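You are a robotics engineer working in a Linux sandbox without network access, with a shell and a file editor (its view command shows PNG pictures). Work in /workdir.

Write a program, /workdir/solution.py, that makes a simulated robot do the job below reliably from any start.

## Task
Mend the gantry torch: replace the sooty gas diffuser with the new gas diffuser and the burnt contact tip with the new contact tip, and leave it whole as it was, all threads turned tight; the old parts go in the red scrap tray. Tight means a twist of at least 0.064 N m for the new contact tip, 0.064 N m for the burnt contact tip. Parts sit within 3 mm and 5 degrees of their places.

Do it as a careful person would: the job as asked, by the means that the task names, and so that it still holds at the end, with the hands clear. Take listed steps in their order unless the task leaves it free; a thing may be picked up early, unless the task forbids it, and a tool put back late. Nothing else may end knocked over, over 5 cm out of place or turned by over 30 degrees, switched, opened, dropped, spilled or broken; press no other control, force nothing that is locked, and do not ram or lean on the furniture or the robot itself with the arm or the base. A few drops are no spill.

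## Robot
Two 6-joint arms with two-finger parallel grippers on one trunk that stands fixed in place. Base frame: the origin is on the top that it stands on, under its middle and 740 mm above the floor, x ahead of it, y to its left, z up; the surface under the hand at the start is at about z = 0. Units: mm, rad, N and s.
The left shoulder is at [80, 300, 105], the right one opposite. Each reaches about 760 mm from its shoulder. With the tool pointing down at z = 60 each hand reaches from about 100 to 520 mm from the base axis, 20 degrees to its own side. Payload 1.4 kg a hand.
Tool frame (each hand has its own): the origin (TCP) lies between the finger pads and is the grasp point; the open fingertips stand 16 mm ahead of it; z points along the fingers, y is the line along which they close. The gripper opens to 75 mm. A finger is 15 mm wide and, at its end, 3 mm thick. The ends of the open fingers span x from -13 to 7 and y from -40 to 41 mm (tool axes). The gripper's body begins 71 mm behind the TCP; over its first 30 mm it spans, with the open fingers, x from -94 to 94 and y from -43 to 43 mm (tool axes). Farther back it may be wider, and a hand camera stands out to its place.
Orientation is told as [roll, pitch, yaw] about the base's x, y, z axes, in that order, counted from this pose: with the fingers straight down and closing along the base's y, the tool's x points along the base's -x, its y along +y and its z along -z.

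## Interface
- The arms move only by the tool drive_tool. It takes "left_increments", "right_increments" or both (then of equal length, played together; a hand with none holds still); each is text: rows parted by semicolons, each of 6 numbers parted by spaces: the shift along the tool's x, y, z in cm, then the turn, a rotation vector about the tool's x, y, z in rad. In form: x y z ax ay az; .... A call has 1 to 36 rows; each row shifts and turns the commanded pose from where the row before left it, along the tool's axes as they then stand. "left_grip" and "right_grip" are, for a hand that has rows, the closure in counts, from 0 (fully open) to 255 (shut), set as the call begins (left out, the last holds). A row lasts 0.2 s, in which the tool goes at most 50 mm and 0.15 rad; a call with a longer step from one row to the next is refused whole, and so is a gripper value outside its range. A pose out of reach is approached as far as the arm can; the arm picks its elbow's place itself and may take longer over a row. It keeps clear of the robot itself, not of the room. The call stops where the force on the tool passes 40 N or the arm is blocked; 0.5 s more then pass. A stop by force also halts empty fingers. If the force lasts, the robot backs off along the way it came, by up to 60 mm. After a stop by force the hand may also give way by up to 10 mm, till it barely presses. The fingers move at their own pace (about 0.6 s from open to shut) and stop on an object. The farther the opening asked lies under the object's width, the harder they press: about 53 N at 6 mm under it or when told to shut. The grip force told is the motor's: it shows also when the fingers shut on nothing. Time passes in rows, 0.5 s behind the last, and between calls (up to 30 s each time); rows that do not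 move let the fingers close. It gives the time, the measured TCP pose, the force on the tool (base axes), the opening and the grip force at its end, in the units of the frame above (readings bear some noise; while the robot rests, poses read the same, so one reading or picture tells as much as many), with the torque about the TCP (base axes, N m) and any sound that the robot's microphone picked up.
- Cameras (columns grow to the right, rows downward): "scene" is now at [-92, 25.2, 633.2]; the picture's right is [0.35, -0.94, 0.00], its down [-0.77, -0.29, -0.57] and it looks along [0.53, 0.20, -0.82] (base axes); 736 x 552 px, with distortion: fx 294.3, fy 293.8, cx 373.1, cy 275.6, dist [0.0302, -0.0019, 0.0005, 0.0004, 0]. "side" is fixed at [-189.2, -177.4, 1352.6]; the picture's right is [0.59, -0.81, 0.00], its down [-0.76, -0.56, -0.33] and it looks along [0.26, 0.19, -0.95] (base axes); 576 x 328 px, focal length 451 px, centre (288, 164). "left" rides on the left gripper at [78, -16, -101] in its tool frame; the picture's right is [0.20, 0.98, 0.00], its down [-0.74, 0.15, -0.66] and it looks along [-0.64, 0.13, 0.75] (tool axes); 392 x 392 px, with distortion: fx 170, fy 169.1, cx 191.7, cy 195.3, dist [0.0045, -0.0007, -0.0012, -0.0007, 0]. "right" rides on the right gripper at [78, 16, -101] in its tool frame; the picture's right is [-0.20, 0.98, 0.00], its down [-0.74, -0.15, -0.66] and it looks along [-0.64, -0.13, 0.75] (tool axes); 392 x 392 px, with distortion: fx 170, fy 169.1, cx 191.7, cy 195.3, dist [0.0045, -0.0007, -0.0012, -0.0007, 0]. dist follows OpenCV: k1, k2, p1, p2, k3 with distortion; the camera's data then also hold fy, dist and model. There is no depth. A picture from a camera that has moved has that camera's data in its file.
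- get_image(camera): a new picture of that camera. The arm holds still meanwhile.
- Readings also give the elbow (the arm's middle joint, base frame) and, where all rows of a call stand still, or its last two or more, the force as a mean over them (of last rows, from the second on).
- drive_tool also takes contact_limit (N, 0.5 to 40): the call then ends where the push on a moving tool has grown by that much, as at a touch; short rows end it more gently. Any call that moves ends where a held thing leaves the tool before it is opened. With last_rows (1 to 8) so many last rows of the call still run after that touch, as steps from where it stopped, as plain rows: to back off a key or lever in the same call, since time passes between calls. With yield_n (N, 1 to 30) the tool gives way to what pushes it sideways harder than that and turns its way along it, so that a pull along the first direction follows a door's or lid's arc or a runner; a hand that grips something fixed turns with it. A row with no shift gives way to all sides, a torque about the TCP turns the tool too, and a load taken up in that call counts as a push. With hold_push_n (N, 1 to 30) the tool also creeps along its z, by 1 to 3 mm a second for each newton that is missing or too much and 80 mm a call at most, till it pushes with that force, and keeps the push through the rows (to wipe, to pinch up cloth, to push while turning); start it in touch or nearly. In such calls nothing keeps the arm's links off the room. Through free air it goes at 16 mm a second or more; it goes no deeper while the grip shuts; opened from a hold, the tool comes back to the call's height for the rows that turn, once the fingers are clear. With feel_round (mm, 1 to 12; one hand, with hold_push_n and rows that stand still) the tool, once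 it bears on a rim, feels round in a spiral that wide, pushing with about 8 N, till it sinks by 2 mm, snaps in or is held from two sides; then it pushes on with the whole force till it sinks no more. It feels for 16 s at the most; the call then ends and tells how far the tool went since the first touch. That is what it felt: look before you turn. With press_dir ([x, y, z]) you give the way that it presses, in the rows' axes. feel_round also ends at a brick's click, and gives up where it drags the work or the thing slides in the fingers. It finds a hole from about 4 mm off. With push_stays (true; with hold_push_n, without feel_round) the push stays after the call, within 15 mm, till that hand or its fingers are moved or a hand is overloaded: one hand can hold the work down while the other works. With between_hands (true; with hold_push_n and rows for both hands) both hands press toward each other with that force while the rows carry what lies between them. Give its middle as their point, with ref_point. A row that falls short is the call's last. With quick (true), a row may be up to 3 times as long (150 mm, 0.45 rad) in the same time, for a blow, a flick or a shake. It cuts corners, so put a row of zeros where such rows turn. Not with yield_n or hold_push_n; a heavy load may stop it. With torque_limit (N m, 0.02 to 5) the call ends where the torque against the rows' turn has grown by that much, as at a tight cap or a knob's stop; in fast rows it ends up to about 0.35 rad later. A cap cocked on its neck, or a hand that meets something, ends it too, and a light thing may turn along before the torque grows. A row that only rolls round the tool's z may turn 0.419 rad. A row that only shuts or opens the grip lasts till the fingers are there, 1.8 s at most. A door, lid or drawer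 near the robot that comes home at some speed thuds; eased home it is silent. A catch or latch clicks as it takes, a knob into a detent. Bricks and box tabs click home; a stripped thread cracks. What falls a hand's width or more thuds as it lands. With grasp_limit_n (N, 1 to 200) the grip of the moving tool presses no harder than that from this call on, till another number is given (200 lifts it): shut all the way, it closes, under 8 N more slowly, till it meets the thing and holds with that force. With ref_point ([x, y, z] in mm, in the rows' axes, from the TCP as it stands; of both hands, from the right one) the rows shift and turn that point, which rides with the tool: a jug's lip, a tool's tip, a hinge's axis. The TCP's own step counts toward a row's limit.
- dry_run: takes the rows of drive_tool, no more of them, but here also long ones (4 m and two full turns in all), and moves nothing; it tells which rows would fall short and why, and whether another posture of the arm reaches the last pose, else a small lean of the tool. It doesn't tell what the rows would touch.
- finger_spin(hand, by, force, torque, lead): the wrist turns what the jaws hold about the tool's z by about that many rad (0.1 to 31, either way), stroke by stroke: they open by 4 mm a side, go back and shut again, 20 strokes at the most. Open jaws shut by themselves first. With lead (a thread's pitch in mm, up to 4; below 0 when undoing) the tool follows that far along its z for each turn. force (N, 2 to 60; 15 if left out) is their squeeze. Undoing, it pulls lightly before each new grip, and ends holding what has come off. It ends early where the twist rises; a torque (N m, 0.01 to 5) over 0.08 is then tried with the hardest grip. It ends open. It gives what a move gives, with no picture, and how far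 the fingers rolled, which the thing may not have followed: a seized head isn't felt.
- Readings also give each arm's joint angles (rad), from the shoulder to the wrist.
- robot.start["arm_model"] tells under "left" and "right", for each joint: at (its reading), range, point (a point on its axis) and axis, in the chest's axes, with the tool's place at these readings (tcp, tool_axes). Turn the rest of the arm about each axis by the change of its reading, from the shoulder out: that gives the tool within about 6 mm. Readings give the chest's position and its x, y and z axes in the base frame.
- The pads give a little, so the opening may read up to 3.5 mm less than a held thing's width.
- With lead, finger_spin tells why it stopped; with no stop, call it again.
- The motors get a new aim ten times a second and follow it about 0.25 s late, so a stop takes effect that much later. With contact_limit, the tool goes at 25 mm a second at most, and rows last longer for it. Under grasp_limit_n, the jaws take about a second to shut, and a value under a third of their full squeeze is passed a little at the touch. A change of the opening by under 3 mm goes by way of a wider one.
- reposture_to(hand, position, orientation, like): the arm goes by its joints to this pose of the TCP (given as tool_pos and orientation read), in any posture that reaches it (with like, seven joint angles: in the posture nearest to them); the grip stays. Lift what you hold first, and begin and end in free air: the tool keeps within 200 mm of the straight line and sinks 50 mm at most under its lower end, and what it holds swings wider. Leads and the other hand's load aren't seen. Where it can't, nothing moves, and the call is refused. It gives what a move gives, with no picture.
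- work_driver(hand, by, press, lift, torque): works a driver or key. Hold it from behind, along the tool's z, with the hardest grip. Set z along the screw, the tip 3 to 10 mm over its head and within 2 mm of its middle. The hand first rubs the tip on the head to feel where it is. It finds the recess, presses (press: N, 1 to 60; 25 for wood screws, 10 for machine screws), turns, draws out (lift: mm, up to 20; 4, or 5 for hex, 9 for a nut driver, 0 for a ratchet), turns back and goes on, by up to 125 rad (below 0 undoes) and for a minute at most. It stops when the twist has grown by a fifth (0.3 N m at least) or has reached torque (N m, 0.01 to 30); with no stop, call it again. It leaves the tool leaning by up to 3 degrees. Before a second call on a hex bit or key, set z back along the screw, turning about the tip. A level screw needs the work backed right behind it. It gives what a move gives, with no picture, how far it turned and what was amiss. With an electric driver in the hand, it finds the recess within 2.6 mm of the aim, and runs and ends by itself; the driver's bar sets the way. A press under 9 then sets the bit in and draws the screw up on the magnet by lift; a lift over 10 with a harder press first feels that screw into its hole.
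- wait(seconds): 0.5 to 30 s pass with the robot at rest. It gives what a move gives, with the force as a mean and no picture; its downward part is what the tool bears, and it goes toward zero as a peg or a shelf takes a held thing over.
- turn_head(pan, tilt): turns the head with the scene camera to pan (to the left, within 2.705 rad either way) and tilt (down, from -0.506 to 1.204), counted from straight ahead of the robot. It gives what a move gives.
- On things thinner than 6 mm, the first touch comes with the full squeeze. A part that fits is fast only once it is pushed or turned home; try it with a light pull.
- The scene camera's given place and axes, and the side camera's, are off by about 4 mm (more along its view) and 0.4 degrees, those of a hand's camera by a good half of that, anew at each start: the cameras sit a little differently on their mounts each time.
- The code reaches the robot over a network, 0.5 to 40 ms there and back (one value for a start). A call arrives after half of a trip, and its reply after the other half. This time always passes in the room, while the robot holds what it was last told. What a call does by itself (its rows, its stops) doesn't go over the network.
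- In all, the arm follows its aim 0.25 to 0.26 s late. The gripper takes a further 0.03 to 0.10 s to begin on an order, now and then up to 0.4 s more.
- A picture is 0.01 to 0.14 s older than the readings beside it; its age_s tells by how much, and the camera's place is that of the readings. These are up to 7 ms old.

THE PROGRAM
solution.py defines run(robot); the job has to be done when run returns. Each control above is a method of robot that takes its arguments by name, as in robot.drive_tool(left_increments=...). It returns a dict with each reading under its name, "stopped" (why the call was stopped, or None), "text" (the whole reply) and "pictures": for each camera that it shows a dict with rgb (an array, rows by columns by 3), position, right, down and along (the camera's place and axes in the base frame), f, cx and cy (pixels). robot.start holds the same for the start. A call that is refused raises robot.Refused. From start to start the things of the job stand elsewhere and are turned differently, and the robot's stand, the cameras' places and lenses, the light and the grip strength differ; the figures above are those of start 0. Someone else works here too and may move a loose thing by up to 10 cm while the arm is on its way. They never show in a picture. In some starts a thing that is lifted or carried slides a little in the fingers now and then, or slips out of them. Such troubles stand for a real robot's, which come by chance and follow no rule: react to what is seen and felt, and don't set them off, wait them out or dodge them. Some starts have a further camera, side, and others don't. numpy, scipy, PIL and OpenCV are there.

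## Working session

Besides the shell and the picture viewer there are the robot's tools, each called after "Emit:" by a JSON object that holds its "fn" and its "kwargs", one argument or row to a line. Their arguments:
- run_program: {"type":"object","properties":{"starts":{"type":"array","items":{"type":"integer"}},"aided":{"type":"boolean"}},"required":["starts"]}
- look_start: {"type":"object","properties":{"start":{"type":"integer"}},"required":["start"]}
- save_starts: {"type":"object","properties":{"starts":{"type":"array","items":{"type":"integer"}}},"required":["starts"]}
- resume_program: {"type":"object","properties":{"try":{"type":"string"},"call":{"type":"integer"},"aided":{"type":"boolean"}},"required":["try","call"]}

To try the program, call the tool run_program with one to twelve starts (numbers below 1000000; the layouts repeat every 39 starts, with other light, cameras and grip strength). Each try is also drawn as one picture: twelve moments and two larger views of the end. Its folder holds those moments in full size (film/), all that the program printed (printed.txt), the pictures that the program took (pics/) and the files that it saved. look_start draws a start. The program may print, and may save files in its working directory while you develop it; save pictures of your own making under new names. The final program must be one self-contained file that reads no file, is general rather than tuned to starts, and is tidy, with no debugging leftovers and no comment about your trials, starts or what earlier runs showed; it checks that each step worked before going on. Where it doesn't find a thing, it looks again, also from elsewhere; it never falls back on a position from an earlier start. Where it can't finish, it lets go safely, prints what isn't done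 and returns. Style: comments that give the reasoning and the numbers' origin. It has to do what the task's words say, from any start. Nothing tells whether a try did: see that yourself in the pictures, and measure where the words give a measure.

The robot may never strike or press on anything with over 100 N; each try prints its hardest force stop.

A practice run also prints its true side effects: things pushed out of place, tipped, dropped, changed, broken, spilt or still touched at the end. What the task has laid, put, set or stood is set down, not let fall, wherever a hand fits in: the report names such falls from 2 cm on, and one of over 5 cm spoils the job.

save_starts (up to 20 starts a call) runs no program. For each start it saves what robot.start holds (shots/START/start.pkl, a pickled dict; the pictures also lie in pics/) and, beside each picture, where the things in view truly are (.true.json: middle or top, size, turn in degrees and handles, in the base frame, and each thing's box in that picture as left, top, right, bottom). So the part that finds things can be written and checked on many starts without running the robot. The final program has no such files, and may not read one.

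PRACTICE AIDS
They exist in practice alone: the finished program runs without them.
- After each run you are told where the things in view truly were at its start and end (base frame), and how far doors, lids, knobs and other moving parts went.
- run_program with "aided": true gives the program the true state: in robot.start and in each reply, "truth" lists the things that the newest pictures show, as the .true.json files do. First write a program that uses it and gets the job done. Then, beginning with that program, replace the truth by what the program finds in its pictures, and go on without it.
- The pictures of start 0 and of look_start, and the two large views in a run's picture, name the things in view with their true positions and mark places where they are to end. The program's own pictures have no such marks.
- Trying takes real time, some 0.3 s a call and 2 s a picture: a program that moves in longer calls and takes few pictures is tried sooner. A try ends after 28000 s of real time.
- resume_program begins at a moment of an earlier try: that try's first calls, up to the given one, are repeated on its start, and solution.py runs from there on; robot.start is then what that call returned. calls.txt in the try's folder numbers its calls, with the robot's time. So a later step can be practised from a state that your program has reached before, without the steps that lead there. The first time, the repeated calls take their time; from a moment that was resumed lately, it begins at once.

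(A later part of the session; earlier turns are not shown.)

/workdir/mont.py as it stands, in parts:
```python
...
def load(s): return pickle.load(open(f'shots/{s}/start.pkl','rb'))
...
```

View /workdir/runs/004_start3/film.png

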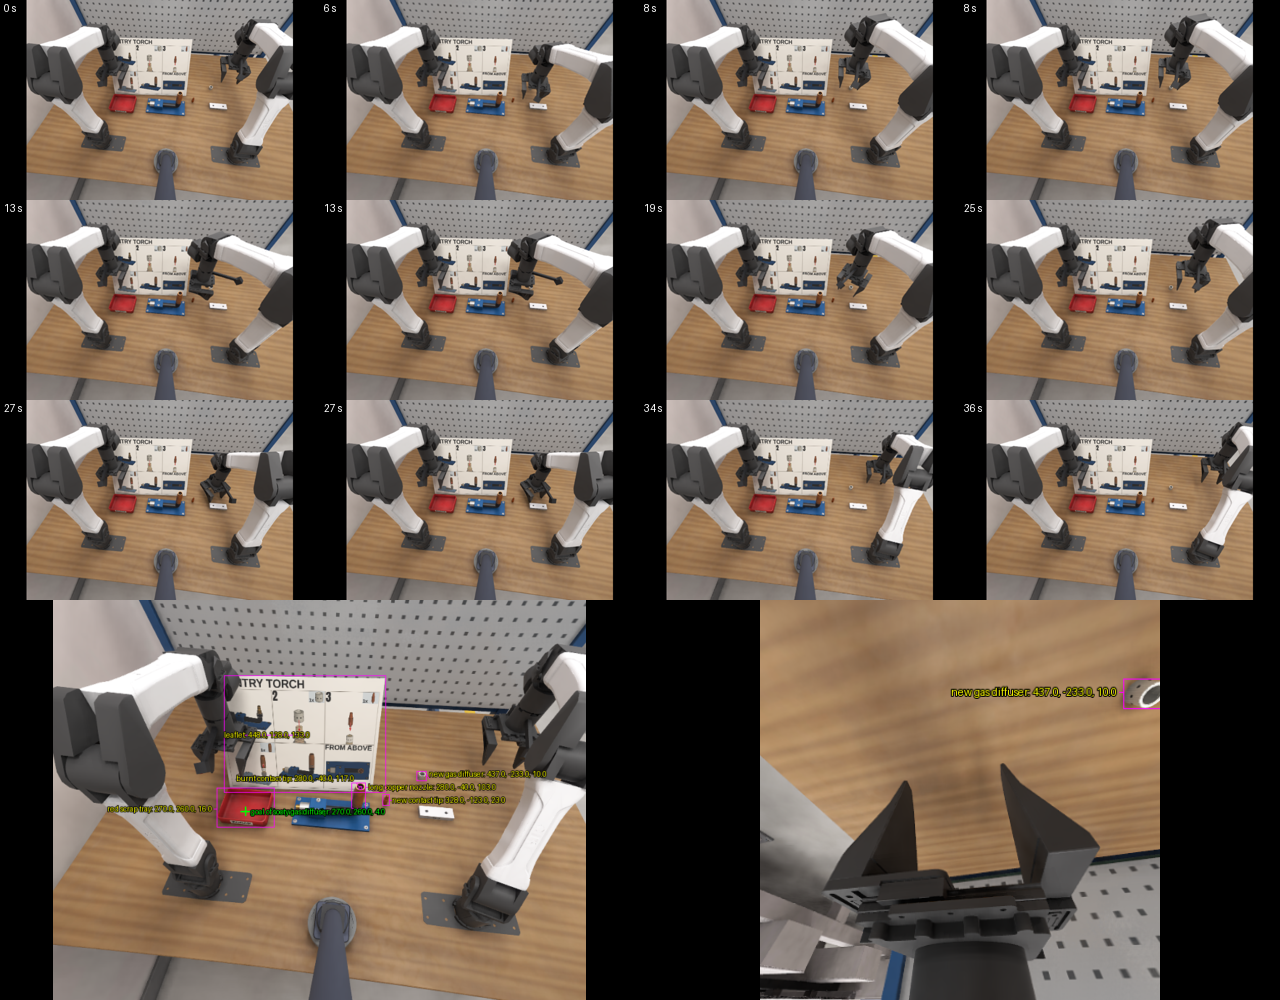

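```bash
cd /workdir; cat > dev/kin0.py <<'E'
import pickle,numpy as np
from scipy.spatial.transform import Rotation as Rot
np.set_printoptions(precision=4,suppress=True,linewidth=160)
R0=np.diag([-1.,1,-1])
def fk(m,q):
    R=np.eye(3);t=np.zeros(3)
    for i in range(7):
        if i==2: continue
        a=np.array(m['axis'][i]);a/=np.linalg.norm(a);p=np.array(m['point'][i])
        Ri=Rot.from_rotvec(a*(q[i]-m['at'][i])).as_matrix()
        t=R@(p-Ri@p)+t;R=R@Ri
    return R@np.array(m['tcp'])+t+[0,0,105], R@np.array(m['tool_axes']).T
st=pickle.load(open('shots/3/start.pkl','rb'));m=st['arm_model']['right']
for r,g in pickle.load(open('runs/004_start3/log.pkl','rb')):
    p,R=fk(m,r['right_joint angles']);Rm=Rot.from_euler('xyz',r['right_orientation']).as_matrix()@R0
    c=g['pictures'].get('right')
    print(p-r['right_tool_pos'],Rot.from_matrix(R@Rm.T).as_rotvec(), Rm.T@(c['position']-r['right_tool_pos']) if c else '', Rm.T@c['along'] if c else '',Rm.T@c['right'] if c else '')
for s in (0,1,2,3):
  for h in ('left','right'):
    m=pickle.load(open(f'shots/{s}/start.pkl','rb'))['arm_model'][h]
    q=[0,0,0,np.pi/2,np.pi/2,np.pi/2,0]
    R=np.eye(3);t=np.zeros(3);o=[]
    for i in range(7):
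        if i==2: continue
        a=np.array(m['axis'][i]);a/=np.linalg.norm(a);p=np.array(m['point'][i])
        o.append((R@p+t,R@a))
        Ri=Rot.from_rotvec(a*(q[i]-m['at'][i])).as_matrix()
        t=R@(p-Ri@p)+t;R=R@Ri
    print(s,h,fk(m,q)[0],Rot.from_matrix(fk(m,q)[1]@R0).as_rotvec())
    if s==0: print(np.array(o).reshape(6,6))
E
python3 dev/kin0.py; python3 -c "
import pickle
for r,g in pickle.load(open('runs/004_start3/log.pkl','rb'))[2:3]: print(r['text'])"
```

```text
[-0.1932 -0.1712  0.0295] [0.0008 0.0007 0.0001] [  77.8997   15.3756 -100.8515] [-0.6416 -0.1327  0.7555] [-0.2031  0.9792 -0.0006]
[-0.0746  0.0131  0.0274] [-0.0002  0.0008  0.0001] [  77.2773   16.0352 -100.9312] [-0.6435 -0.1342  0.7536] [-0.2049  0.9788 -0.0007]
[ 0.1561  0.1974 -0.1676] [ 0.001  -0.0013  0.0001] [  77.9766   15.733  -100.7573] [-0.6428 -0.1339  0.7543] [-0.2047  0.9788 -0.0008]
[ 0.1561  0.1974 -0.1676] [ 0.001  -0.0013  0.0001]   
[-0.4065 -0.4101 -0.2371] [-0.0017  0.0023  0.0001] [  77.871    15.7467 -100.8642] [-0.6431 -0.1324  0.7543] [-0.2022  0.9793 -0.0006]
[-0.1677  0.207   0.2055] [-0.0001  0.0008  0.0021] [  78.3523   15.2498 -101.263 ] [-0.6426 -0.1302  0.755 ] [-0.1995  0.9799 -0.0009]
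[ 0.23    0.1648 -0.0716] [0.0004 0.0013 0.0009] [  78.7743   15.5634 -101.1906] [-0.6435 -0.1308  0.7542] [-0.2003  0.9797 -0.0007]
[ 0.23    0.1648 -0.0716] [0.0004 0.0013 0.0009]   
[-0.0252 -0.257  -0.2498] [-0.0003  0.001  -0.0008] [  78.6726   16.3498 -100.9689] [-0.6433 -0.1338  0.754 ] [-0.2042  0.9789 -0.0007]
[-0.2179  0.1943 -0.1105] [ 0.0012 -0.0002 -0.    ] [  77.8241   15.9868 -101.    ] [-0.6419 -0.1343  0.7549] [-0.2056  0.9787 -0.0007]
[-0.1359 -0.2695  0.305 ] [ 0.001  -0.0007  0.0001] [  78.3626   15.2044 -101.1807] [-0.6426 -0.1324  0.7547] [-0.202   0.9793 -0.0005]
[-0.0124 -0.0619  0.1573] [0.0011 0.001  0.0021] [  77.3349   15.5824 -101.0776] [-0.6438 -0.1307  0.754 ] [-0.2021  0.9793 -0.0028]
[ 0.1165 -0.2233  0.131 ] [-0.0008 -0.0005  0.0001] [  77.7005   15.5651 -100.8805] [-0.6427 -0.1321  0.7546] [-0.2015  0.9795 -0.    ]
[-0.1461  0.1343  0.1213] [0.     0.0003 0.0001] [  77.9486   15.5134 -100.8399] [-0.6432 -0.133   0.7542] [-0.2024  0.9793  0.0001]
[-0.2896  0.0423 -0.0023] [0.0005 0.0012 0.0011] [  78.2079   15.5138 -100.7316] [-0.6433 -0.1328  0.7541] [-0.2031  0.9791 -0.0008]
[-0.2896  0.0423 -0.0023] [0.0005 0.0012 0.0011]   
[-0.0941 -0.1249  0.2844] [ 0.0012 -0.0009  0.0001] [  77.7219   15.2349 -100.8778] [-0.6438 -0.1335  0.7534] [-0.2034  0.979  -0.0002]
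[-0.3491 -0.0682 -0.0891] [0.0009 0.0015 0.0003] [  78.0961   15.641  -101.1442] [-0.6404 -0.1332  0.7565] [-0.204   0.9789 -0.0003]
[-0.1931  0.3736 -0.1218] [-0.0006  0.0012 -0.0009] [  77.7704   15.8604 -100.5846] [-0.6415 -0.134   0.7553] [-0.2034  0.9791  0.0009]
0 left [281.0264 299.9759 188.7264] [-0.  0. -0.]
[[ 60.     300.     -40.9      0.       0.      -1.    ]
 [ 80.0022 299.9688  -0.       0.0001   1.       0.    ]
 [ 79.9681 300.0145 264.0281   0.0001   1.      -0.    ]
 [324.9816 300.0034 324.0279   0.0001   1.      -0.    ]
 [364.5397 300.0384 249.9965   1.      -0.0001  -0.0001]
 [325.0289 299.9554 214.7197   0.0001   0.       1.    ]]
0 right [ 281.0097 -300.0218  188.7338] [-0.     -0.     -0.0001]
[[  60.     -300.      -40.9       0.        0.        1.    ]
 [  80.001  -300.0164    0.        0.        1.        0.    ]
 [  79.9891 -299.9456  263.9912    0.        1.        0.    ]
 [ 324.9692 -299.9668  324.0987    0.        1.        0.    ]
 [ 364.491  -299.992   250.1156   -1.        0.       -0.0001]
 [ 324.999  -300.037   214.7944    0.       -0.       -1.    ]]
1 left [280.9447 300.036  188.6997] [ 0.0001 -0.      0.    ]
1 right [ 280.9595 -300.0162  188.7892] [ 0.  0. -0.]
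2 left [280.9385 300.0368 188.765 ] [-0.0001  0.0002 -0.0001]
2 right [ 280.9747 -300.0337  188.692 ] [ 0.0001  0.     -0.    ]
3 left [280.9508 299.981  188.7151] [-0.      0.0002 -0.0001]
3 right [ 280.9877 -299.9637  188.7902] [-0.0001  0.0001  0.0001]
time: 7.9
left_tool_pos: [307.4, 293.0, 124.5]
left_orientation: [-0.019, -0.004, 0.005]
left_ft_force: [-0.3, -0.1, 0.0]
left_ft_torque: [0.0, 0.0, -0.01]
left_grip_width: 75.1
left_grip_force: 0.0
left_joint angles: [0.012, 0.07, 0.0, 1.754, 1.314, 1.552, 0.017]
left_elbow: [95.6, 303.4, 365.7]
right_tool_pos: [306.8, -165.8, 175.8]
right_orientation: [0.024, -0.009, 0.009]
right_ft_force: [-3.3, -2.9, -3.2]
right_ft_torque: [0.14, -0.01, -0.01]
right_grip_width: 75.3
right_grip_force: 0.0
right_joint angles: [0.424, 0.187, 0.0, 1.417, 1.518, 1.552, 0.415]
right_elbow: [120.5, -272.6, 364.4]
right hand out of reach, approached as far as the arm can: row 2 (row 2: joint 4 at its end (1 is at the shoulder); short by 12.0 mm and 0.0 rad)
right joints allow a turn about the tool's z of: [1.571, -2.618]
chest position: [-0.1, 0.2, 105.1]
chest axes: [[1.0, 0.0, 0.0], [0.0, 1.0, 0.0], [0.0, 0.0, 1.0]]
head pan, tilt: [0.098, 0.983]
```

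```bash
cd /workdir; cat > dev/sheet.py <<'E'
import sys,glob,numpy as np,cv2,os
# usage: sheet.py out scale cols files...
out,sc,cols=sys.argv[1],float(sys.argv[2]),int(sys.argv[3]);T=[]
for f in sys.argv[4:]:
    im=cv2.imread(f);im=cv2.resize(im,None,fx=sc,fy=sc,interpolation=cv2.INTER_CUBIC if sc>1 else cv2.INTER_AREA)
    cv2.putText(im,os.path.basename(f)[:-4],(4,16),0,0.55,(0,255,255),1);T.append(im)
H=max(t.shape[0] for t in T);W=max(t.shape[1] for t in T)
T=[cv2.copyMakeBorder(t,0,H-t.shape[0],0,W-t.shape[1],0) for t in T]
while len(T)%cols:T.append(T[0]*0)
cv2.imwrite(out,np.vstack([np.hstack(T[i:i+cols]) for i in range(0,len(T),cols)]))
E
python3 dev/sheet.py pics/s.png 1 4 $(ls runs/004_start3/pics/*_right.png | tail -n +2)
```

```text
(no output)
```

View /workdir/pics/s.png

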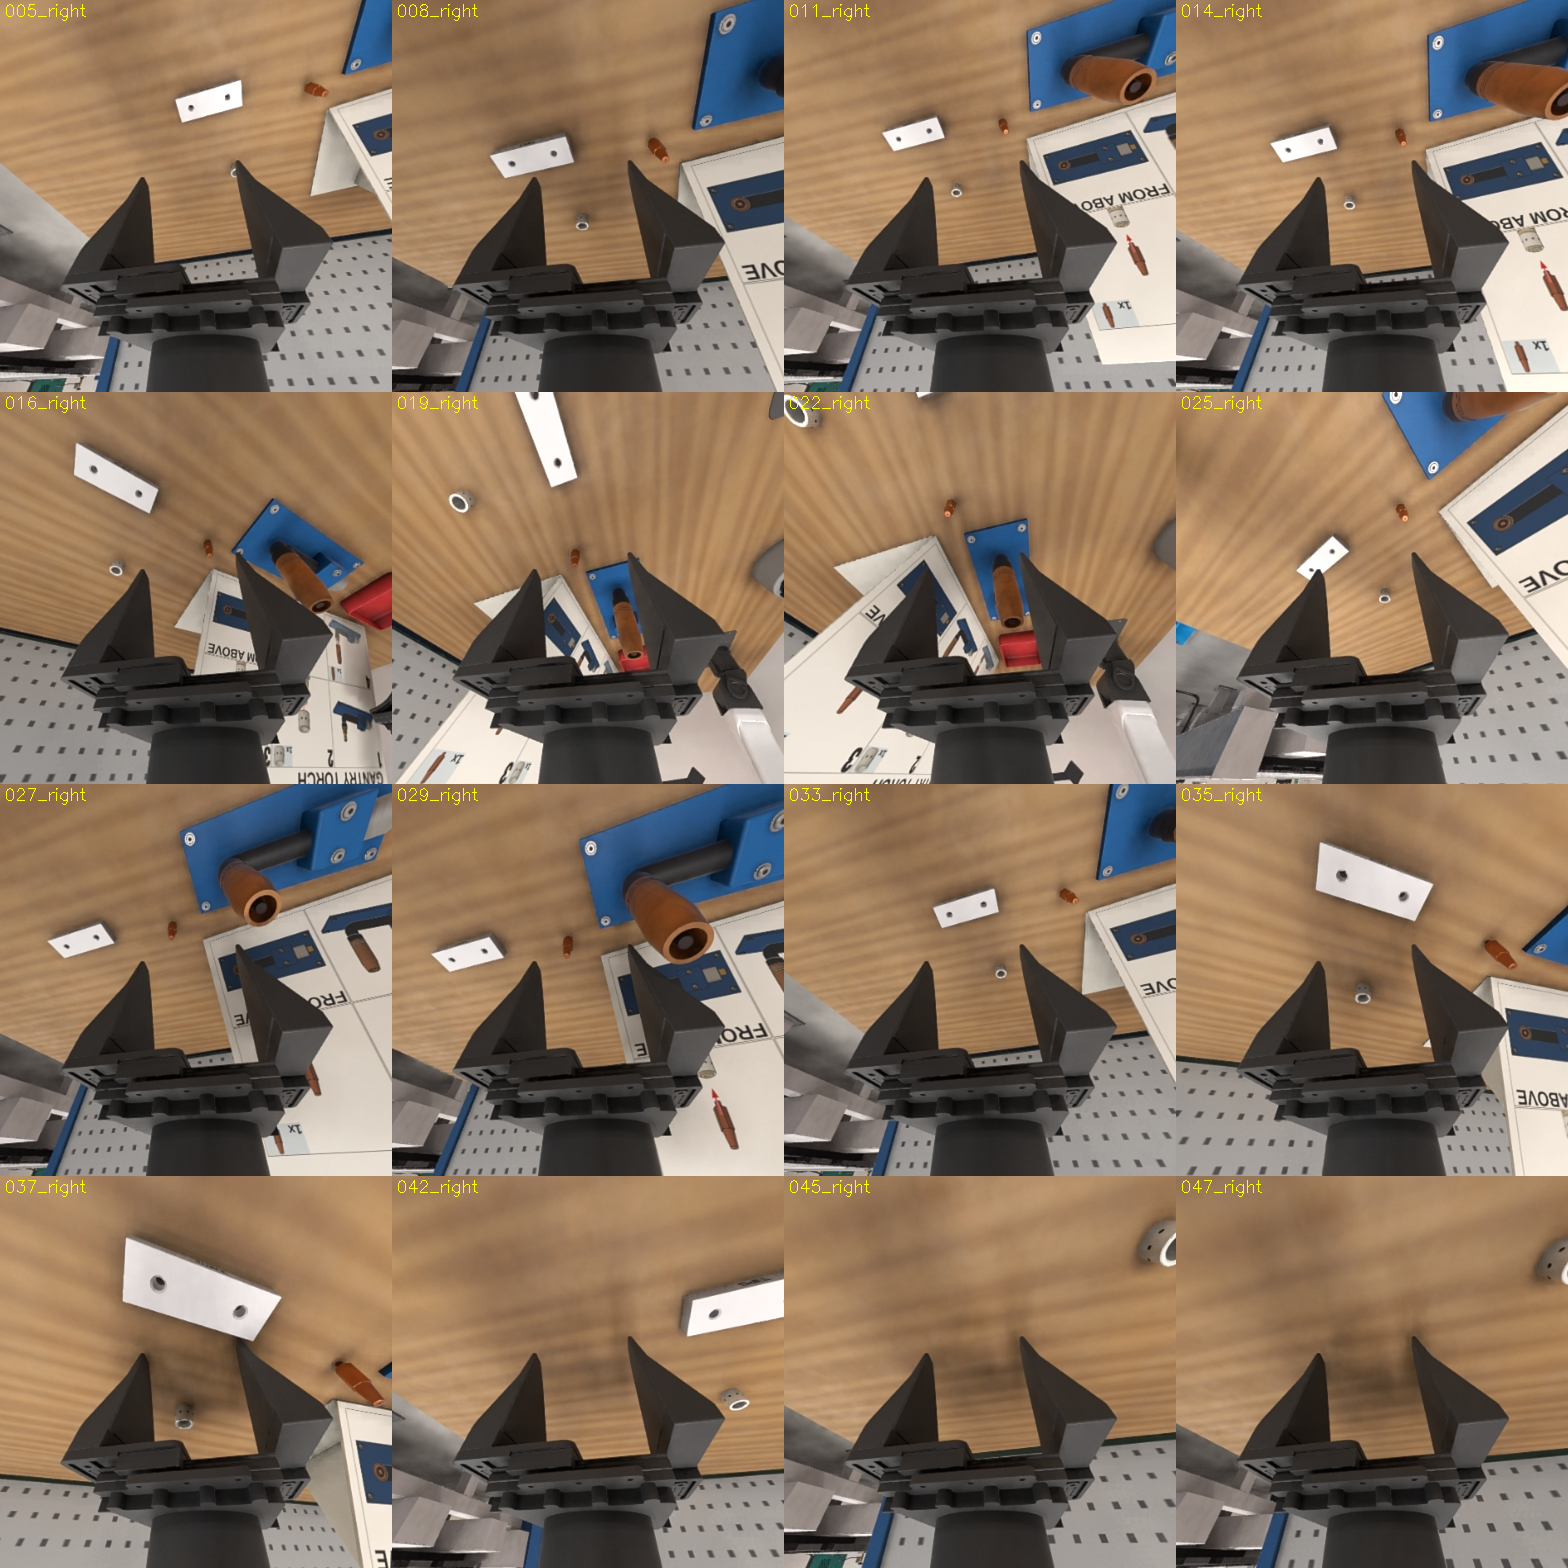

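```bash
cd /workdir; cat > dev/base.py <<'E'
import numpy as np, pickle, time
from scipy.spatial.transform import Rotation as Rot
np.set_printoptions(precision=3,suppress=True,linewidth=170)
R0=np.diag([-1.,1,-1])
def rx(a): c,s=np.cos(a),np.sin(a); return np.array([[1,0,0],[0,c,-s],[0,s,c]])
def ry(a): c,s=np.cos(a),np.sin(a); return np.array([[c,0,s],[0,1,0],[-s,0,c]])
def rz(a): c,s=np.cos(a),np.sin(a); return np.array([[c,-s,0],[s,c,0],[0,0,1]])
def rv(R): return Rot.from_matrix(R).as_rotvec()
def vr(v): return Rot.from_rotvec(v).as_matrix()
SIDE={'left':1,'right':-1}
FORE=np.hypot(245,60); FA=np.arctan2(60,245)
# q (own convention): yaw, shoulder, elbow, wrist pitch, wrist side (0 = straight), roll
def toq(h,a):
    s=-SIDE[h]
    return np.array([s*a[0],a[1],a[3],a[4],-s*(a[5]-np.pi/2),-s*a[6]])
def fk(h,q,frames=False):
    o=np.array([60,300.*SIDE[h],105]);R=rz(q[0]);F=[(o,R[:,2])]
    o=o+R@[20,0,0];F.append((o,R[:,1]));R=R@ry(q[1])
    o=o+R@[0,0,264];F.append((o,R[:,1]));R=R@ry(q[2]-np.pi/2)
    o=o+R@[245,0,60];F.append((o,R[:,1]));R=R@ry(q[3]-np.pi/2)
    o=o+R@[0,0,-74];F.append((o,R[:,0]));R=R@rx(q[4])
    F.append((o,R[:,2]));R=R@rz(q[5])
    p=o+R@[-44,0,-166.3]
    return (p,R@R0,F) if frames else (p,R@R0)
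def ik(h,p,R):
    G=R@R0;w=p-G@[-44,0,-166.3]-[60,300.*SIDE[h],105]
    q1=np.arctan2(w[1],w[0]);L=rz(-q1)@G
    pit=np.arctan2(L[0,2],L[2,2]);q5=-np.arcsin(L[1,2]);q6=np.arctan2(L[1,0],L[1,1])
    x=np.hypot(w[0],w[1])-20+74*np.sin(pit);z=w[2]+74*np.cos(pit);d=np.hypot(x,z)
    c=(d*d-264**2-FORE**2)/(2*264*FORE)
    if abs(c)>1: return None
    b=np.arccos(c);q2=np.arctan2(x,z)-np.arctan2(FORE*np.sin(b),264+FORE*np.cos(b));q3=b+FA
    return np.array([q1,q2,q3,pit+np.pi-q2-q3,q5,q6])
def jac(h,q):
    p,R,F=fk(h,q,True)
    return np.array([np.r_[np.cross(a,p-o),a] for o,a in F]).T
def pose(r,h): return np.array(r[h+'_tool_pos'],float), Rot.from_euler('xyz',r[h+'_orientation']).as_matrix()@R0
def txt(rs): return '; '.join(' '.join(f'{v:.5f}' for v in r) for r in rs)
def orient(yaw,lean=0): return rz(yaw)@ry(-lean)@R0
class Arm:
    def __init__(s,robot,h):
        s.robot,s.h=robot,h; s.r=robot.start; s.qc=s.q(); s.log=[]
    def q(s): return ik(s.h,*pose(s.r,s.h))
    def drive(s,qs,grip=None,**kw):
        p,R=fk(s.h,s.qc);rows=[]
        for q in qs:
            p1,R1=fk(s.h,q);rows.append(np.r_[R.T@(p1-p)/10,rv(R.T@R1)]);p,R=p1,R1
        if grip is not None: kw[s.h+'_grip']=grip
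        s.r=s.robot.drive_tool(**{s.h+'_increments':txt(rows)},**kw); s.qc=np.array(qs[-1])
        if s.r['stopped'] or 'out of reach' in s.r['text']: print('!!',s.r['stopped'],[l for l in s.r['text'].split('\n') if 'reach' in l])
        s.log.append((s.qc.copy(),s.q(),s.r[s.h+'_ft_force'],s.r[s.h+'_ft_torque'],s.r['time']))
    def line(s,p1,R1,step=25,ang=0.1,**kw):
        p,R=fk(s.h,s.qc);p1=np.array(p1,float);v=rv(R.T@R1)
        n=int(max(1,np.ceil(np.linalg.norm(p1-p)/step),np.ceil(np.linalg.norm(v)/ang)))
        qs=[ik(s.h,p+(p1-p)*i/n,R@vr(v*i/n)) for i in range(1,n+1)]
        if max(q[3] for q in qs)>1.5: print('wrist',max(q[3] for q in qs))
        for i in range(0,n,36): s.drive(qs[i:i+36],**kw)
E
python3 - <<'E'
import sys;sys.path.insert(0,'/workdir/dev')
from base import *
for s in (0,1):
  st=pickle.load(open(f'/workdir/shots/{s}/start.pkl','rb'))
  for h in SIDE:
    q=toq(h,st[h+'_joint angles']);print(q,ik(h,*pose(st,h)),fk(h,q)[0]-pose(st,h)[0])
for r,g in pickle.load(open('/workdir/runs/004_start3/log.pkl','rb'))[4:9]:
    print(toq('right',r['right_joint angles'])-ik('right',*pose(r,'right')))
for r in (200,270,304,340,365):
  for yaw in (0,1,1.6):
    print(r,yaw,[round(ik('right',np.array([60+r,-300,z]),orient(yaw))[3],2) for z in (110,130,150,170)],[round(ik('right',np.array([60+r,-300,z]),orient(yaw,.5))[3],2) for z in (150,200,250)])
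E
cat > solution.py <<'E'
import sys;sys.path.insert(0,'/workdir/dev')
from base import *
def run(robot):
    a=Arm(robot,'right')
    a.line((300,-293,100),orient(0))
    q0=a.qc.copy()
    for k in list(range(1,13))+list(range(11,-13,-1))+list(range(-11,13)):
        a.drive([q0+0.006*k*np.array([1,1,-1,1,1,1])])
    # small steps, then decaying oscillation
    for k in range(1,12): a.drive([a.qc+0.001*np.array([1,1,-1,1,1,1])])
    for rep in range(3):
        a.drive([q0+0.06*(1-i/12)*(-1)**i*np.array([.4,.4,-.4,.4,.4,.4]) for i in range(12)]+[q0])
        a.line((300,-200+50*rep,100),orient(0.5)); a.line((300,-293,100),orient(0))
    pickle.dump(a.log,open('log.pkl','wb'))
E
```

```text
[-0.014  0.07   1.773  1.295 -0.018  0.021] [-0.013  0.07   1.773  1.296 -0.019  0.02 ] [ 0.17  -0.147 -0.239]
[ 0.01   0.445  1.29   1.41   0.016 -0.017] [ 0.012  0.446  1.29   1.408  0.015 -0.017] [-0.409 -0.422  0.417]
[-0.009  0.436  1.314  1.386 -0.016  0.021] [-0.008  0.438  1.312  1.386 -0.017  0.02 ] [-0.329 -0.016  0.164]
[ 0.012  0.07   1.749  1.318  0.019 -0.021] [ 0.013  0.07   1.749  1.317  0.019 -0.022] [-0.156 -0.177 -0.025]
[-0.     0.     0.001  0.001 -0.     0.001]
[ 0.001  0.    -0.001  0.001  0.     0.001]
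[-0.001  0.002 -0.001  0.     0.001  0.001]
[-0.001  0.002 -0.001  0.     0.001  0.001]
[-0.001  0.     0.001 -0.001  0.001  0.   ]
200 0 [np.float64(1.26), np.float64(1.34), np.float64(1.42), np.float64(1.5)] [np.float64(1.05), np.float64(1.22), np.float64(1.4)]
200 1 [np.float64(1.27), np.float64(1.35), np.float64(1.43), np.float64(1.51)] [np.float64(1.3), np.float64(1.48), np.float64(1.67)]
200 1.6 [np.float64(1.29), np.float64(1.37), np.float64(1.45), np.float64(1.53)] [np.float64(1.56), np.float64(1.76), np.float64(1.96)]
270 0 [np.float64(1.27), np.float64(1.35), np.float64(1.43), np.float64(1.51)] [np.float64(0.93), np.float64(1.12), np.float64(1.32)]
270 1 [np.float64(1.26), np.float64(1.34), np.float64(1.42), np.float64(1.5)] [np.float64(1.2), np.float64(1.39), np.float64(1.6)]
270 1.6 [np.float64(1.26), np.float64(1.34), np.float64(1.42), np.float64(1.5)] [np.float64(1.51), np.float64(1.72), np.float64(1.95)]
304 0 [np.float64(1.3), np.float64(1.38), np.float64(1.46), np.float64(1.55)] [np.float64(0.9), np.float64(1.09), np.float64(1.3)]
304 1 [np.float64(1.28), np.float64(1.36), np.float64(1.44), np.float64(1.53)] [np.float64(1.18), np.float64(1.38), np.float64(1.6)]
304 1.6 [np.float64(1.27), np.float64(1.34), np.float64(1.42), np.float64(1.51)] [np.float64(1.52), np.float64(1.73), np.float64(1.98)]
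340 0 [np.float64(1.36), np.float64(1.44), np.float64(1.52), np.float64(1.62)] [np.float64(0.88), np.float64(1.08), np.float64(1.3)]
340 1 [np.float64(1.32), np.float64(1.4), np.float64(1.49), np.float64(1.58)] [np.float64(1.18), np.float64(1.39), np.float64(1.62)]
340 1.6 [np.float64(1.29), np.float64(1.37), np.float64(1.45), np.float64(1.54)] [np.float64(1.55), np.float64(1.77), np.float64(2.09)]
365 0 [np.float64(1.41), np.float64(1.5), np.float64(1.59), np.float64(1.7)] [np.float64(0.88), np.float64(1.09), np.float64(1.31)]
365 1 [np.float64(1.37), np.float64(1.45), np.float64(1.54), np.float64(1.63)] [np.float64(1.19), np.float64(1.4), np.float64(1.67)]Traceback (most recent call last):
  File "<stdin>", line 11, in <module>
TypeError: 'NoneType' object is not subscriptable
```

Emit:
{"fn": "run_program", "kwargs": {
  "starts": [3,7]
}}

```text
start 3: the program ran to its end; ended at 74 s after 81 calls; force stops 0; side effects: none; picture: runs/005_start3/film.png
truly, at the start (base frame, mm): new gas diffuser middle [437.0, -233.0, 10.0], turned -138.0 degrees; new contact tip middle [328.0, -123.0, 23.0], turned 144.0 degrees; long copper nozzle middle [280.0, -40.0, 103.0], turned -90.0 degrees; burnt contact tip middle [280.0, -40.0, 117.0], turned -90.0 degrees; scrap top [270.0, 260.0, 4.0], turned -90.0 degrees; red scrap tray middle [270.0, 260.0, 16.0], turned -90.0 degrees; leaflet middle [448.0, 128.0, 133.0], turned -86.0 degrees
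truly, at the end (base frame, mm): new gas diffuser middle [437.0, -233.0, 10.0], turned -138.0 degrees; new contact tip middle [328.0, -123.0, 23.0], turned 144.0 degrees; long copper nozzle middle [280.0, -40.0, 103.0], turned -90.0 degrees; burnt contact tip middle [280.0, -40.0, 117.0], turned -90.0 degrees; scrap top [270.0, 260.0, 4.0], turned -90.0 degrees; red scrap tray middle [270.0, 260.0, 16.0], turned -90.0 degrees; leaflet middle [448.0, 128.0, 133.0], turned -86.0 degrees

start 7: the program ran to its end; ended at 73 s after 81 calls; force stops 0; side effects: none; picture: runs/005_start7/film.png
truly, at the start (base frame, mm): new gas diffuser middle [307.0, -144.0, 10.0], turned 17.0 degrees; new contact tip middle [205.0, -191.0, 23.0], turned -125.0 degrees; long copper nozzle middle [280.0, -40.0, 103.0], turned -90.0 degrees; burnt contact tip middle [280.0, -40.0, 117.0], turned -90.0 degrees; scrap top [270.0, 260.0, 4.0], turned -90.0 degrees; red scrap tray middle [270.0, 260.0, 16.0], turned -90.0 degrees; leaflet middle [515.0, -33.0, 133.0], turned -89.0 degrees
truly, at the end (base frame, mm): new gas diffuser middle [307.0, -144.0, 10.0], turned 17.0 degrees; new contact tip middle [205.0, -191.0, 23.0], turned -125.0 degrees; long copper nozzle middle [280.0, -39.0, 103.0], turned -90.0 degrees; burnt contact tip middle [280.0, -40.0, 117.0], turned -90.0 degrees; scrap top [270.0, 260.0, 4.0], turned -90.0 degrees; red scrap tray middle [270.0, 260.0, 16.0], turned -90.0 degrees; leaflet middle [515.0, -33.0, 133.0], turned -89.0 degrees
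```

```bash
cd /workdir; cat runs/005_start*/printed.txt; python3 -c "import matplotlib" ; cat > dev/plot.py <<'E'
import numpy as np,cv2
def plot(series,W=520,H=340,title=''):
    im=np.full((H,W,3),255,np.uint8)
    X=np.concatenate([s[0] for s in series]);Y=np.concatenate([s[1] for s in series])
    x0,x1,y0,y1=X.min(),X.max(),Y.min(),Y.max();x1+=1e-9;y1+=1e-9
    f=lambda x,y:(int(50+(x-x0)/(x1-x0)*(W-60)),int(H-25-(y-y0)/(y1-y0)*(H-45)))
    for t in np.linspace(0,1,5):
        y=y0+t*(y1-y0);x=x0+t*(x1-x0)
        cv2.line(im,f(x0,y),f(x1,y),(220,220,220));cv2.putText(im,f'{y:.3g}',(0,f(x0,y)[1]),0,.38,(0,0,0))
        cv2.line(im,f(x,y0),f(x,y1),(220,220,220));cv2.putText(im,f'{x:.3g}',(f(x,y0)[0]-20,H-8),0,.38,(0,0,0))
    C=[(200,0,0),(0,0,200),(0,150,0),(0,150,200),(150,0,150),(0,0,0),(150,150,0)]
    for i,s in enumerate(series):
        P=[f(x,y) for x,y in zip(s[0],s[1])]
        if len(s)<3:
            for a,b in zip(P,P[1:]):cv2.line(im,a,b,C[i%7],1,cv2.LINE_AA)
        for a in P:cv2.circle(im,a,2,C[i%7],-1)
    cv2.putText(im,title,(60,14),0,.5,(0,0,0));return im
def grid(T,cols,out):
    while len(T)%cols:T.append(T[0]*0)
    cv2.imwrite(out,np.vstack([np.hstack(T[i:i+cols]) for i in range(0,len(T),cols)]))
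E
python3 - <<'E'
import sys;sys.path.insert(0,'/workdir/dev')
from base import *;from plot import *
L=[pickle.load(open(f'/workdir/runs/005_start{s}/log.pkl','rb')) for s in (3,7)]
T=[]
for j in range(6):
    T.append(plot([(np.array([l[0][j]-g[0][0][j] for l in g[:72]])*1e3,np.array([l[1][j]-l[0][j] for l in g[:72]])*1e3) for g in L],title=f'j{j} q-qc'))
grid(T,3,'/workdir/pics/s.png')
for g in L:
  for l in g[70:]: print((l[1]-l[0])*1e3, jac('right',l[1]).T@np.r_[np.array(l[2])/1e3,l[3]],l[2])
  print()
for l in L[0][:60:4]: print((l[1]-l[0])*1e3, jac('right',l[1]).T@np.r_[np.array(l[2])/1e3,l[3]],l[2])
E
```

```text
[ -0.085 -16.283  24.18  -17.205 -20.026 -14.938] [-0.033  0.558  1.61   0.803 -0.084 -0.058] [-4.3, -0.5, -2.7]
[ -1.085 -17.328  24.832 -17.812 -21.026 -15.938] [ 0.048  0.334  1.542  0.945 -0.077 -0.028] [-4.8, -0.4, -1.8]
[ 0.542 13.447 -8.888 13.156 14.36   4.459] [ 0.027 -0.448 -1.463 -0.769  0.079  0.035] [4.0, 0.1, 2.3]
[ -9.155 -15.028  17.805   7.49   16.266 -13.838] [-0.111  0.39   1.638  1.152  0.01  -0.032] [-4.4, -2.2, -1.4]
[  3.489  19.264 -14.129  11.755  12.155  15.511] [ 0.121 -0.115 -1.395 -1.074  0.116  0.056] [4.9, 0.4, 0.7]
[  2.741  18.904 -10.371   9.239  10.4     2.261] [-0.08  -0.231 -1.1   -0.671  0.007  0.009] [3.4, -0.2, 1.3]
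[ -1.769 -18.366  23.039  -8.484  16.837   2.762] [-0.189  0.484  1.593  1.005 -0.144  0.091] [-3.5, -3.2, -1.9]
[  6.918  19.085 -13.731   8.271   9.56  -15.916] [ 0.011 -0.13  -1.36  -1.095  0.058 -0.025] [4.7, 0.3, 0.5]
[ 0.502 16.459 -8.938  8.21   9.462 -4.499] [-0.029 -0.313 -1.263 -0.8    0.026 -0.025] [3.7, 0.1, 1.4]
[-12.031 -19.972  23.841 -16.932  12.098  13.029] [-0.499  0.304  1.776  1.4   -0.215  0.12 ] [-3.8, -5.2, -1.1]
[  1.554  29.454 -24.202  22.646   3.123 -15.538] [-0.082 -0.246 -1.505 -1.009 -0.044 -0.044] [4.9, 0.0, 1.4]

[-10.186 -20.778  24.55  -18.137 -16.621 -17.813] [ 0.132  0.567  1.607  0.806 -0.024 -0.054] [-4.3, 0.1, -2.7]
[-11.186 -21.822  25.2   -18.743 -17.621 -18.813] [-0.194  0.497  1.678  0.887 -0.245 -0.028] [-4.7, -1.2, -2.6]
[ 1.834 12.241 -3.602 15.077 17.393  8.169] [ 0.042 -0.012 -0.478 -0.298  0.085  0.061] [1.8, 0.0, 0.5]
[ -8.162 -24.226  31.015  10.806  21.804 -18.83 ] [-0.208  0.719  1.861  1.053 -0.032 -0.034] [-4.0, -2.4, -2.7]
[  9.343  23.083 -14.239  16.06   16.149  18.658] [ 0.354 -0.442 -1.544 -0.886  0.278  0.038] [4.3, 1.3, 2.1]
[ 0.183 15.852 -4.867  9.808 16.268 11.818] [ 0.361 -0.052 -0.608 -0.467  0.258  0.014] [2.1, 1.3, 0.3]
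[ -5.239 -14.958  19.128  -6.881  18.912  13.233] [0.077 0.432 1.447 0.97  0.015 0.068] [-3.6, -2.2, -1.5]
[  1.533  23.489 -13.094  10.07   14.771 -12.529] [ 0.018 -0.188 -1.571 -1.181  0.198 -0.157] [5.3, 0.8, 0.9]
[-1.191 13.107 -1.553  7.068 13.535 -3.807] [-0.066  0.018 -0.322 -0.257  0.02  -0.026] [1.3, -0.1, 0.1]
[-15.567 -33.32   33.358 -23.196  12.677  20.588] [-0.597  0.59   1.784  1.123 -0.291  0.195] [-2.9, -5.1, -2.3]
[  2.005  27.471 -15.653  18.02    5.067 -10.99 ] [-0.012 -0.371 -1.651 -1.044  0.025 -0.056] [5.0, 0.3, 1.8]

[ -9.183  17.333 -15.985  33.473  17.365  14.188] [-0.156 -0.355 -1.347 -0.784 -0.078  0.096] [3.9, -0.8, 1.8]
[-6.122 -3.574  7.695 -0.28  -2.79  -6.876] [-0.387  0.111  0.387  0.28  -0.268  0.048] [-1.0, -1.6, -0.3]
[-10.048 -12.907  20.816 -17.667 -19.32  -14.954] [-0.172  0.518  1.473  0.73  -0.214 -0.001] [-3.8, -0.9, -2.5]
[ -9.766 -14.349  19.179 -17.008 -17.95  -14.241] [-0.154  0.657  1.426  0.553 -0.23  -0.003] [-3.2, -0.9, -3.1]
[ 7.781  7.776 -4.142  5.878  2.322  6.21 ] [ 0.698 -0.114 -0.29  -0.144  0.469 -0.081] [0.5, 2.8, 0.5]
[  6.513  25.71  -17.735  17.477  17.466  11.483] [ 0.158 -0.292 -1.522 -1.     0.171  0.036] [4.8, 0.8, 1.5]
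[ 11.303  28.574 -21.589  20.745  14.528   5.702] [ 0.122 -0.248 -1.514 -1.041  0.119  0.042] [4.9, 0.5, 1.3]
[  6.178  24.509 -17.413  21.197  15.136  15.821] [ 0.258 -0.213 -1.358 -0.925  0.235  0.007] [4.4, 0.9, 1.2]
[ 11.804  21.774 -16.243  18.544  13.466  11.18 ] [ 0.414 -0.367 -1.538 -0.928  0.302 -0.046] [4.5, 1.5, 1.9]
[  7.154  23.554 -16.563  19.536  15.999  12.819] [ 0.243 -0.276 -1.243 -0.757  0.171 -0.025] [3.7, 0.7, 1.5]
[-10.85    0.375   8.243  -5.4    -4.883 -10.167] [ 0.043  0.057  0.377  0.24   0.047 -0.077] [-1.2, 0.5, -0.4]
[ -9.242 -15.842  20.19  -14.866 -18.16  -11.77 ] [-0.35   0.459  1.453  0.74  -0.236  0.018] [-3.8, -1.2, -2.4]
[-10.868 -14.307  19.895 -14.026 -16.303 -10.136] [-0.463  0.339  1.41   0.861 -0.296 -0.018] [-4.1, -1.6, -1.7]
[ -7.658 -15.648  22.114 -16.553 -18.763 -16.341] [-0.124  0.541  1.637  0.832 -0.168 -0.008] [-4.3, -0.6, -2.7]
[ -4.794 -13.502  24.094 -19.29  -18.397 -13.21 ] [-0.087  0.511  1.513  0.763 -0.152 -0.04 ] [-4.0, -0.5, -2.5]Traceback (most recent call last):
  File "<string>", line 1, in <module>
    import matplotlib
ModuleNotFoundError: No module named 'matplotlib'
```

View /workdir/pics/s.png

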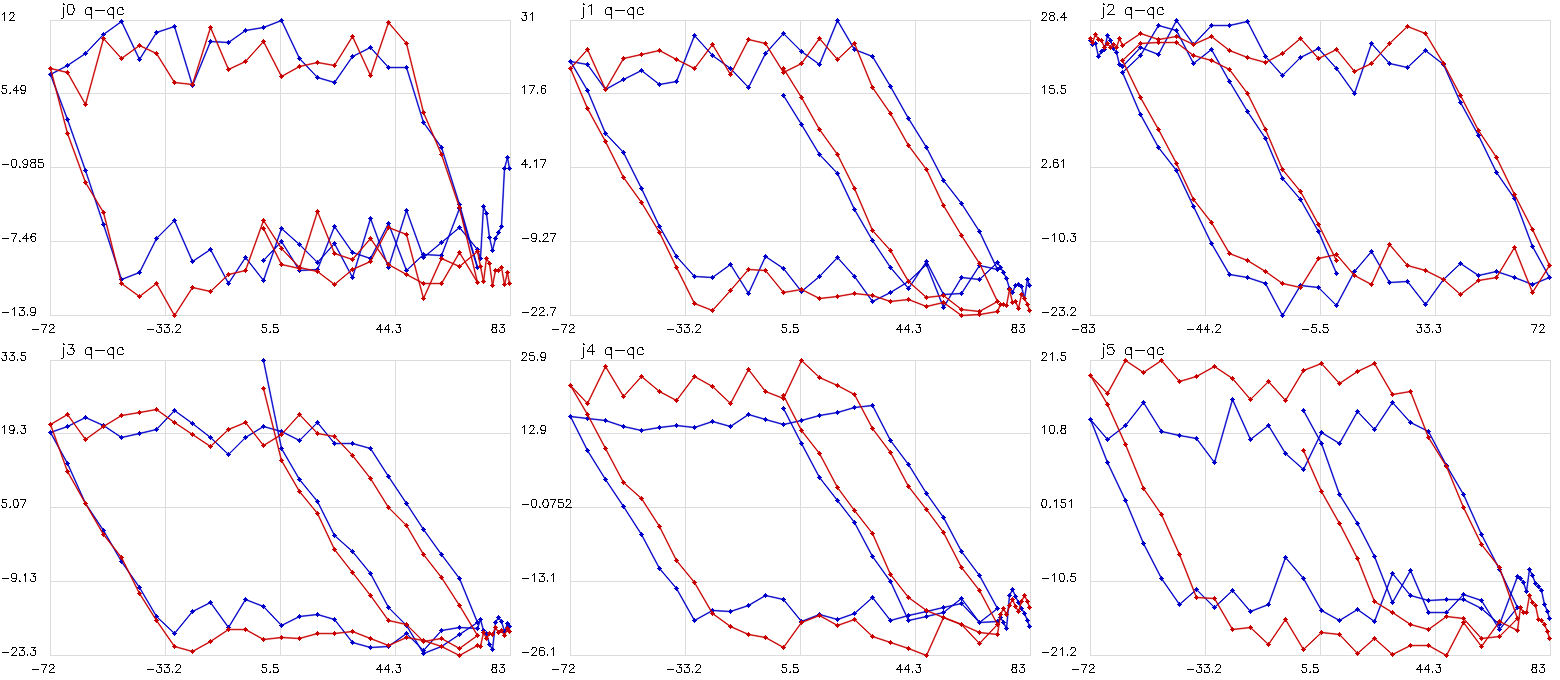

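```bash
cd /workdir; cat >> dev/base.py <<'E'
class Arm2(Arm):
    band=np.array([10,19,20,19,17,15])*1e-3
    def follow(s,qs,**kw):
        q=s.q();out=[];off=s.qc-q
        for k,q1 in enumerate(qs):
            d=q1-q
            new=np.where(np.abs(d)>2e-4,np.sign(d)*s.band,off)
            if k==0: out.append(q+new*0.9)
            off=new;out.append(q1+off);q=q1
        # split over-long steps
        fine=[];a=s.qc
        for b in out:
            (p,R),(p1,R1)=fk(s.h,a),fk(s.h,b)
            n=int(max(1,np.ceil(np.linalg.norm(p1-p)/45),np.ceil(np.linalg.norm(rv(R.T@R1))/0.14)))
            fine+=[a+(b-a)*i/n for i in range(1,n+1)];a=b
        if max(q[3] for q in fine)>1.5: print('wrist',max(q[3] for q in fine))
        for i in range(0,len(fine),36): s.drive(fine[i:i+36],**kw)
    def move(s,p1,R1,step=25,ang=0.1,**kw):
        p,R=pose(s.r,s.h);p1=np.array(p1,float);v=rv(R.T@R1)
        n=int(max(1,np.ceil(np.linalg.norm(p1-p)/step),np.ceil(np.linalg.norm(v)/ang)))
        s.follow([ik(s.h,p+(p1-p)*i/n,R@vr(v*i/n)) for i in range(1,n+1)],**kw)
        return s.err(p1,R1)
    def err(s,p1,R1):
        p,R=pose(s.r,s.h);return np.r_[p-p1,rv(R@R1.T)*1e3]
    def settle(s,p1,R1,n=6,tol=0.4):
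        qt=ik(s.h,np.array(p1,float),R1);es=[]
        for i in range(n):
            e=s.err(p1,R1);es.append(round(float(np.linalg.norm(e[:3])),2))
            if es[-1]<tol: break
            q=s.q();d=qt-q;sg=np.sign(d);load=(s.qc-q)*sg
            qc=np.where(np.abs(d)<7e-4,q+np.clip(s.qc-q,-.5*s.band,.5*s.band),q+sg*np.maximum(load,0.8*s.band)+d)
            s.drive([qc])
        return es
    def grip(s,g,**kw): s.drive([s.qc],grip=g,**kw); s.drive([s.qc]*2)
E
cat > solution.py <<'E'
import sys;sys.path.insert(0,'/workdir/dev')
from base import *
def run(robot):
    L=[]
    T={t['name']:np.array(t.get('centre',t.get('top'))) for t in robot.start['truth']}
    N=T['long copper nozzle']*[1,1,0]
    def tr(r): return [(t['name'][:9],t['centre'],t['tilt']) for t in r['truth'] if 'centre' in t and t['name'][:3] in('lon','bur','soo')]
    def pic(a,c=None):
        g=robot.get_image(camera=c or a.h);L.append(dict(h=a.h,q=a.q(),qc=a.qc.copy(),cam=c or a.h,pic=g['pictures'][c or a.h],truth=g['truth'],r={k:v for k,v in a.r.items() if k!='pictures'}));return g
    def go(a,p,R,**k):
        e=a.move(p,R,**k);print(np.array(p),e,a.settle(p,R))
    l=Arm2(robot,'left');a=Arm2(robot,'right')
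    l.move((250,280,150),orient(0,.2))
    for p,y,le in [((-30,170,160),-.6,.3),((-20,110,170),-.8,.3),((-20,110,170),0,.2),((-10,80,180),-1,.5),((-40,100,110),-.6,0),((-40,100,110),-1.6,0),((-40,100,110),0.3,0)]:
        go(l,N+p,orient(y,le));pic(l)
    l.move((250,280,150),orient(0,.2))
    a.move((280,-290,150),orient(0,.2))
    for p,y,le in [((-40,-120,160),.8,.2),((0,0,185),.87,.35),((0,0,185),.2,.35),((0,0,185),1.5,.35),((0,0,200),.87,.6),((-30,40,200),.87,.5),((0,0,180),.87,.4)]:
        go(a,N+p,orient(y,le));pic(a)
    R=orient(.87,.4)
    go(a,N+(0,0,140),R);pic(a)
    go(a,N+(0,0,110),R,step=10);pic(a);pic(a,'scene')
    a.grip(255);print(a.r['text']);print(tr(pic(a)))
    p,R=pose(a.r,a.h)
    for dz in (3,6,10,15,20,30,40,55,70,90):
        e=a.move(p+(0,0,dz),R,step=5);print(dz,e,a.r['right_ft_force'],a.r['right_grip_width'],[x for x in a.r['text'].split('\n') if 'sound' in x or 'hear' in x],tr(a.r))
    print(tr(pic(a)));pic(a,'scene')
    p2=p+(-90,-110,0)
    go(a,p2+(0,0,90),R);pic(a)
    go(a,p2+(0,0,-50),R);print(tr(pic(a)))
    a.move(p2+(0,0,-75),R,step=3,contact_limit=5);print(a.r['text']);print(tr(pic(a)))
    a.grip(0);a.qc=a.q()
    a.move(p2+(0,0,70),R);print(tr(pic(a)))
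    for p,y,le in [((0,0,165),.87,.3),((0,0,165),.2,.3),((0,0,165),1.5,.3),((0,0,150),.87,.8),((0,0,115),.87,1.0),((0,0,150),.87,.4),((0,0,130),.87,0),((0,0,130),1.8,0)]:
        go(a,N+p,orient(y,le));print(tr(pic(a)))
    pic(a,'scene')
    pickle.dump(L,open('log.pkl','wb'))
E
```

```text
(no output)
```

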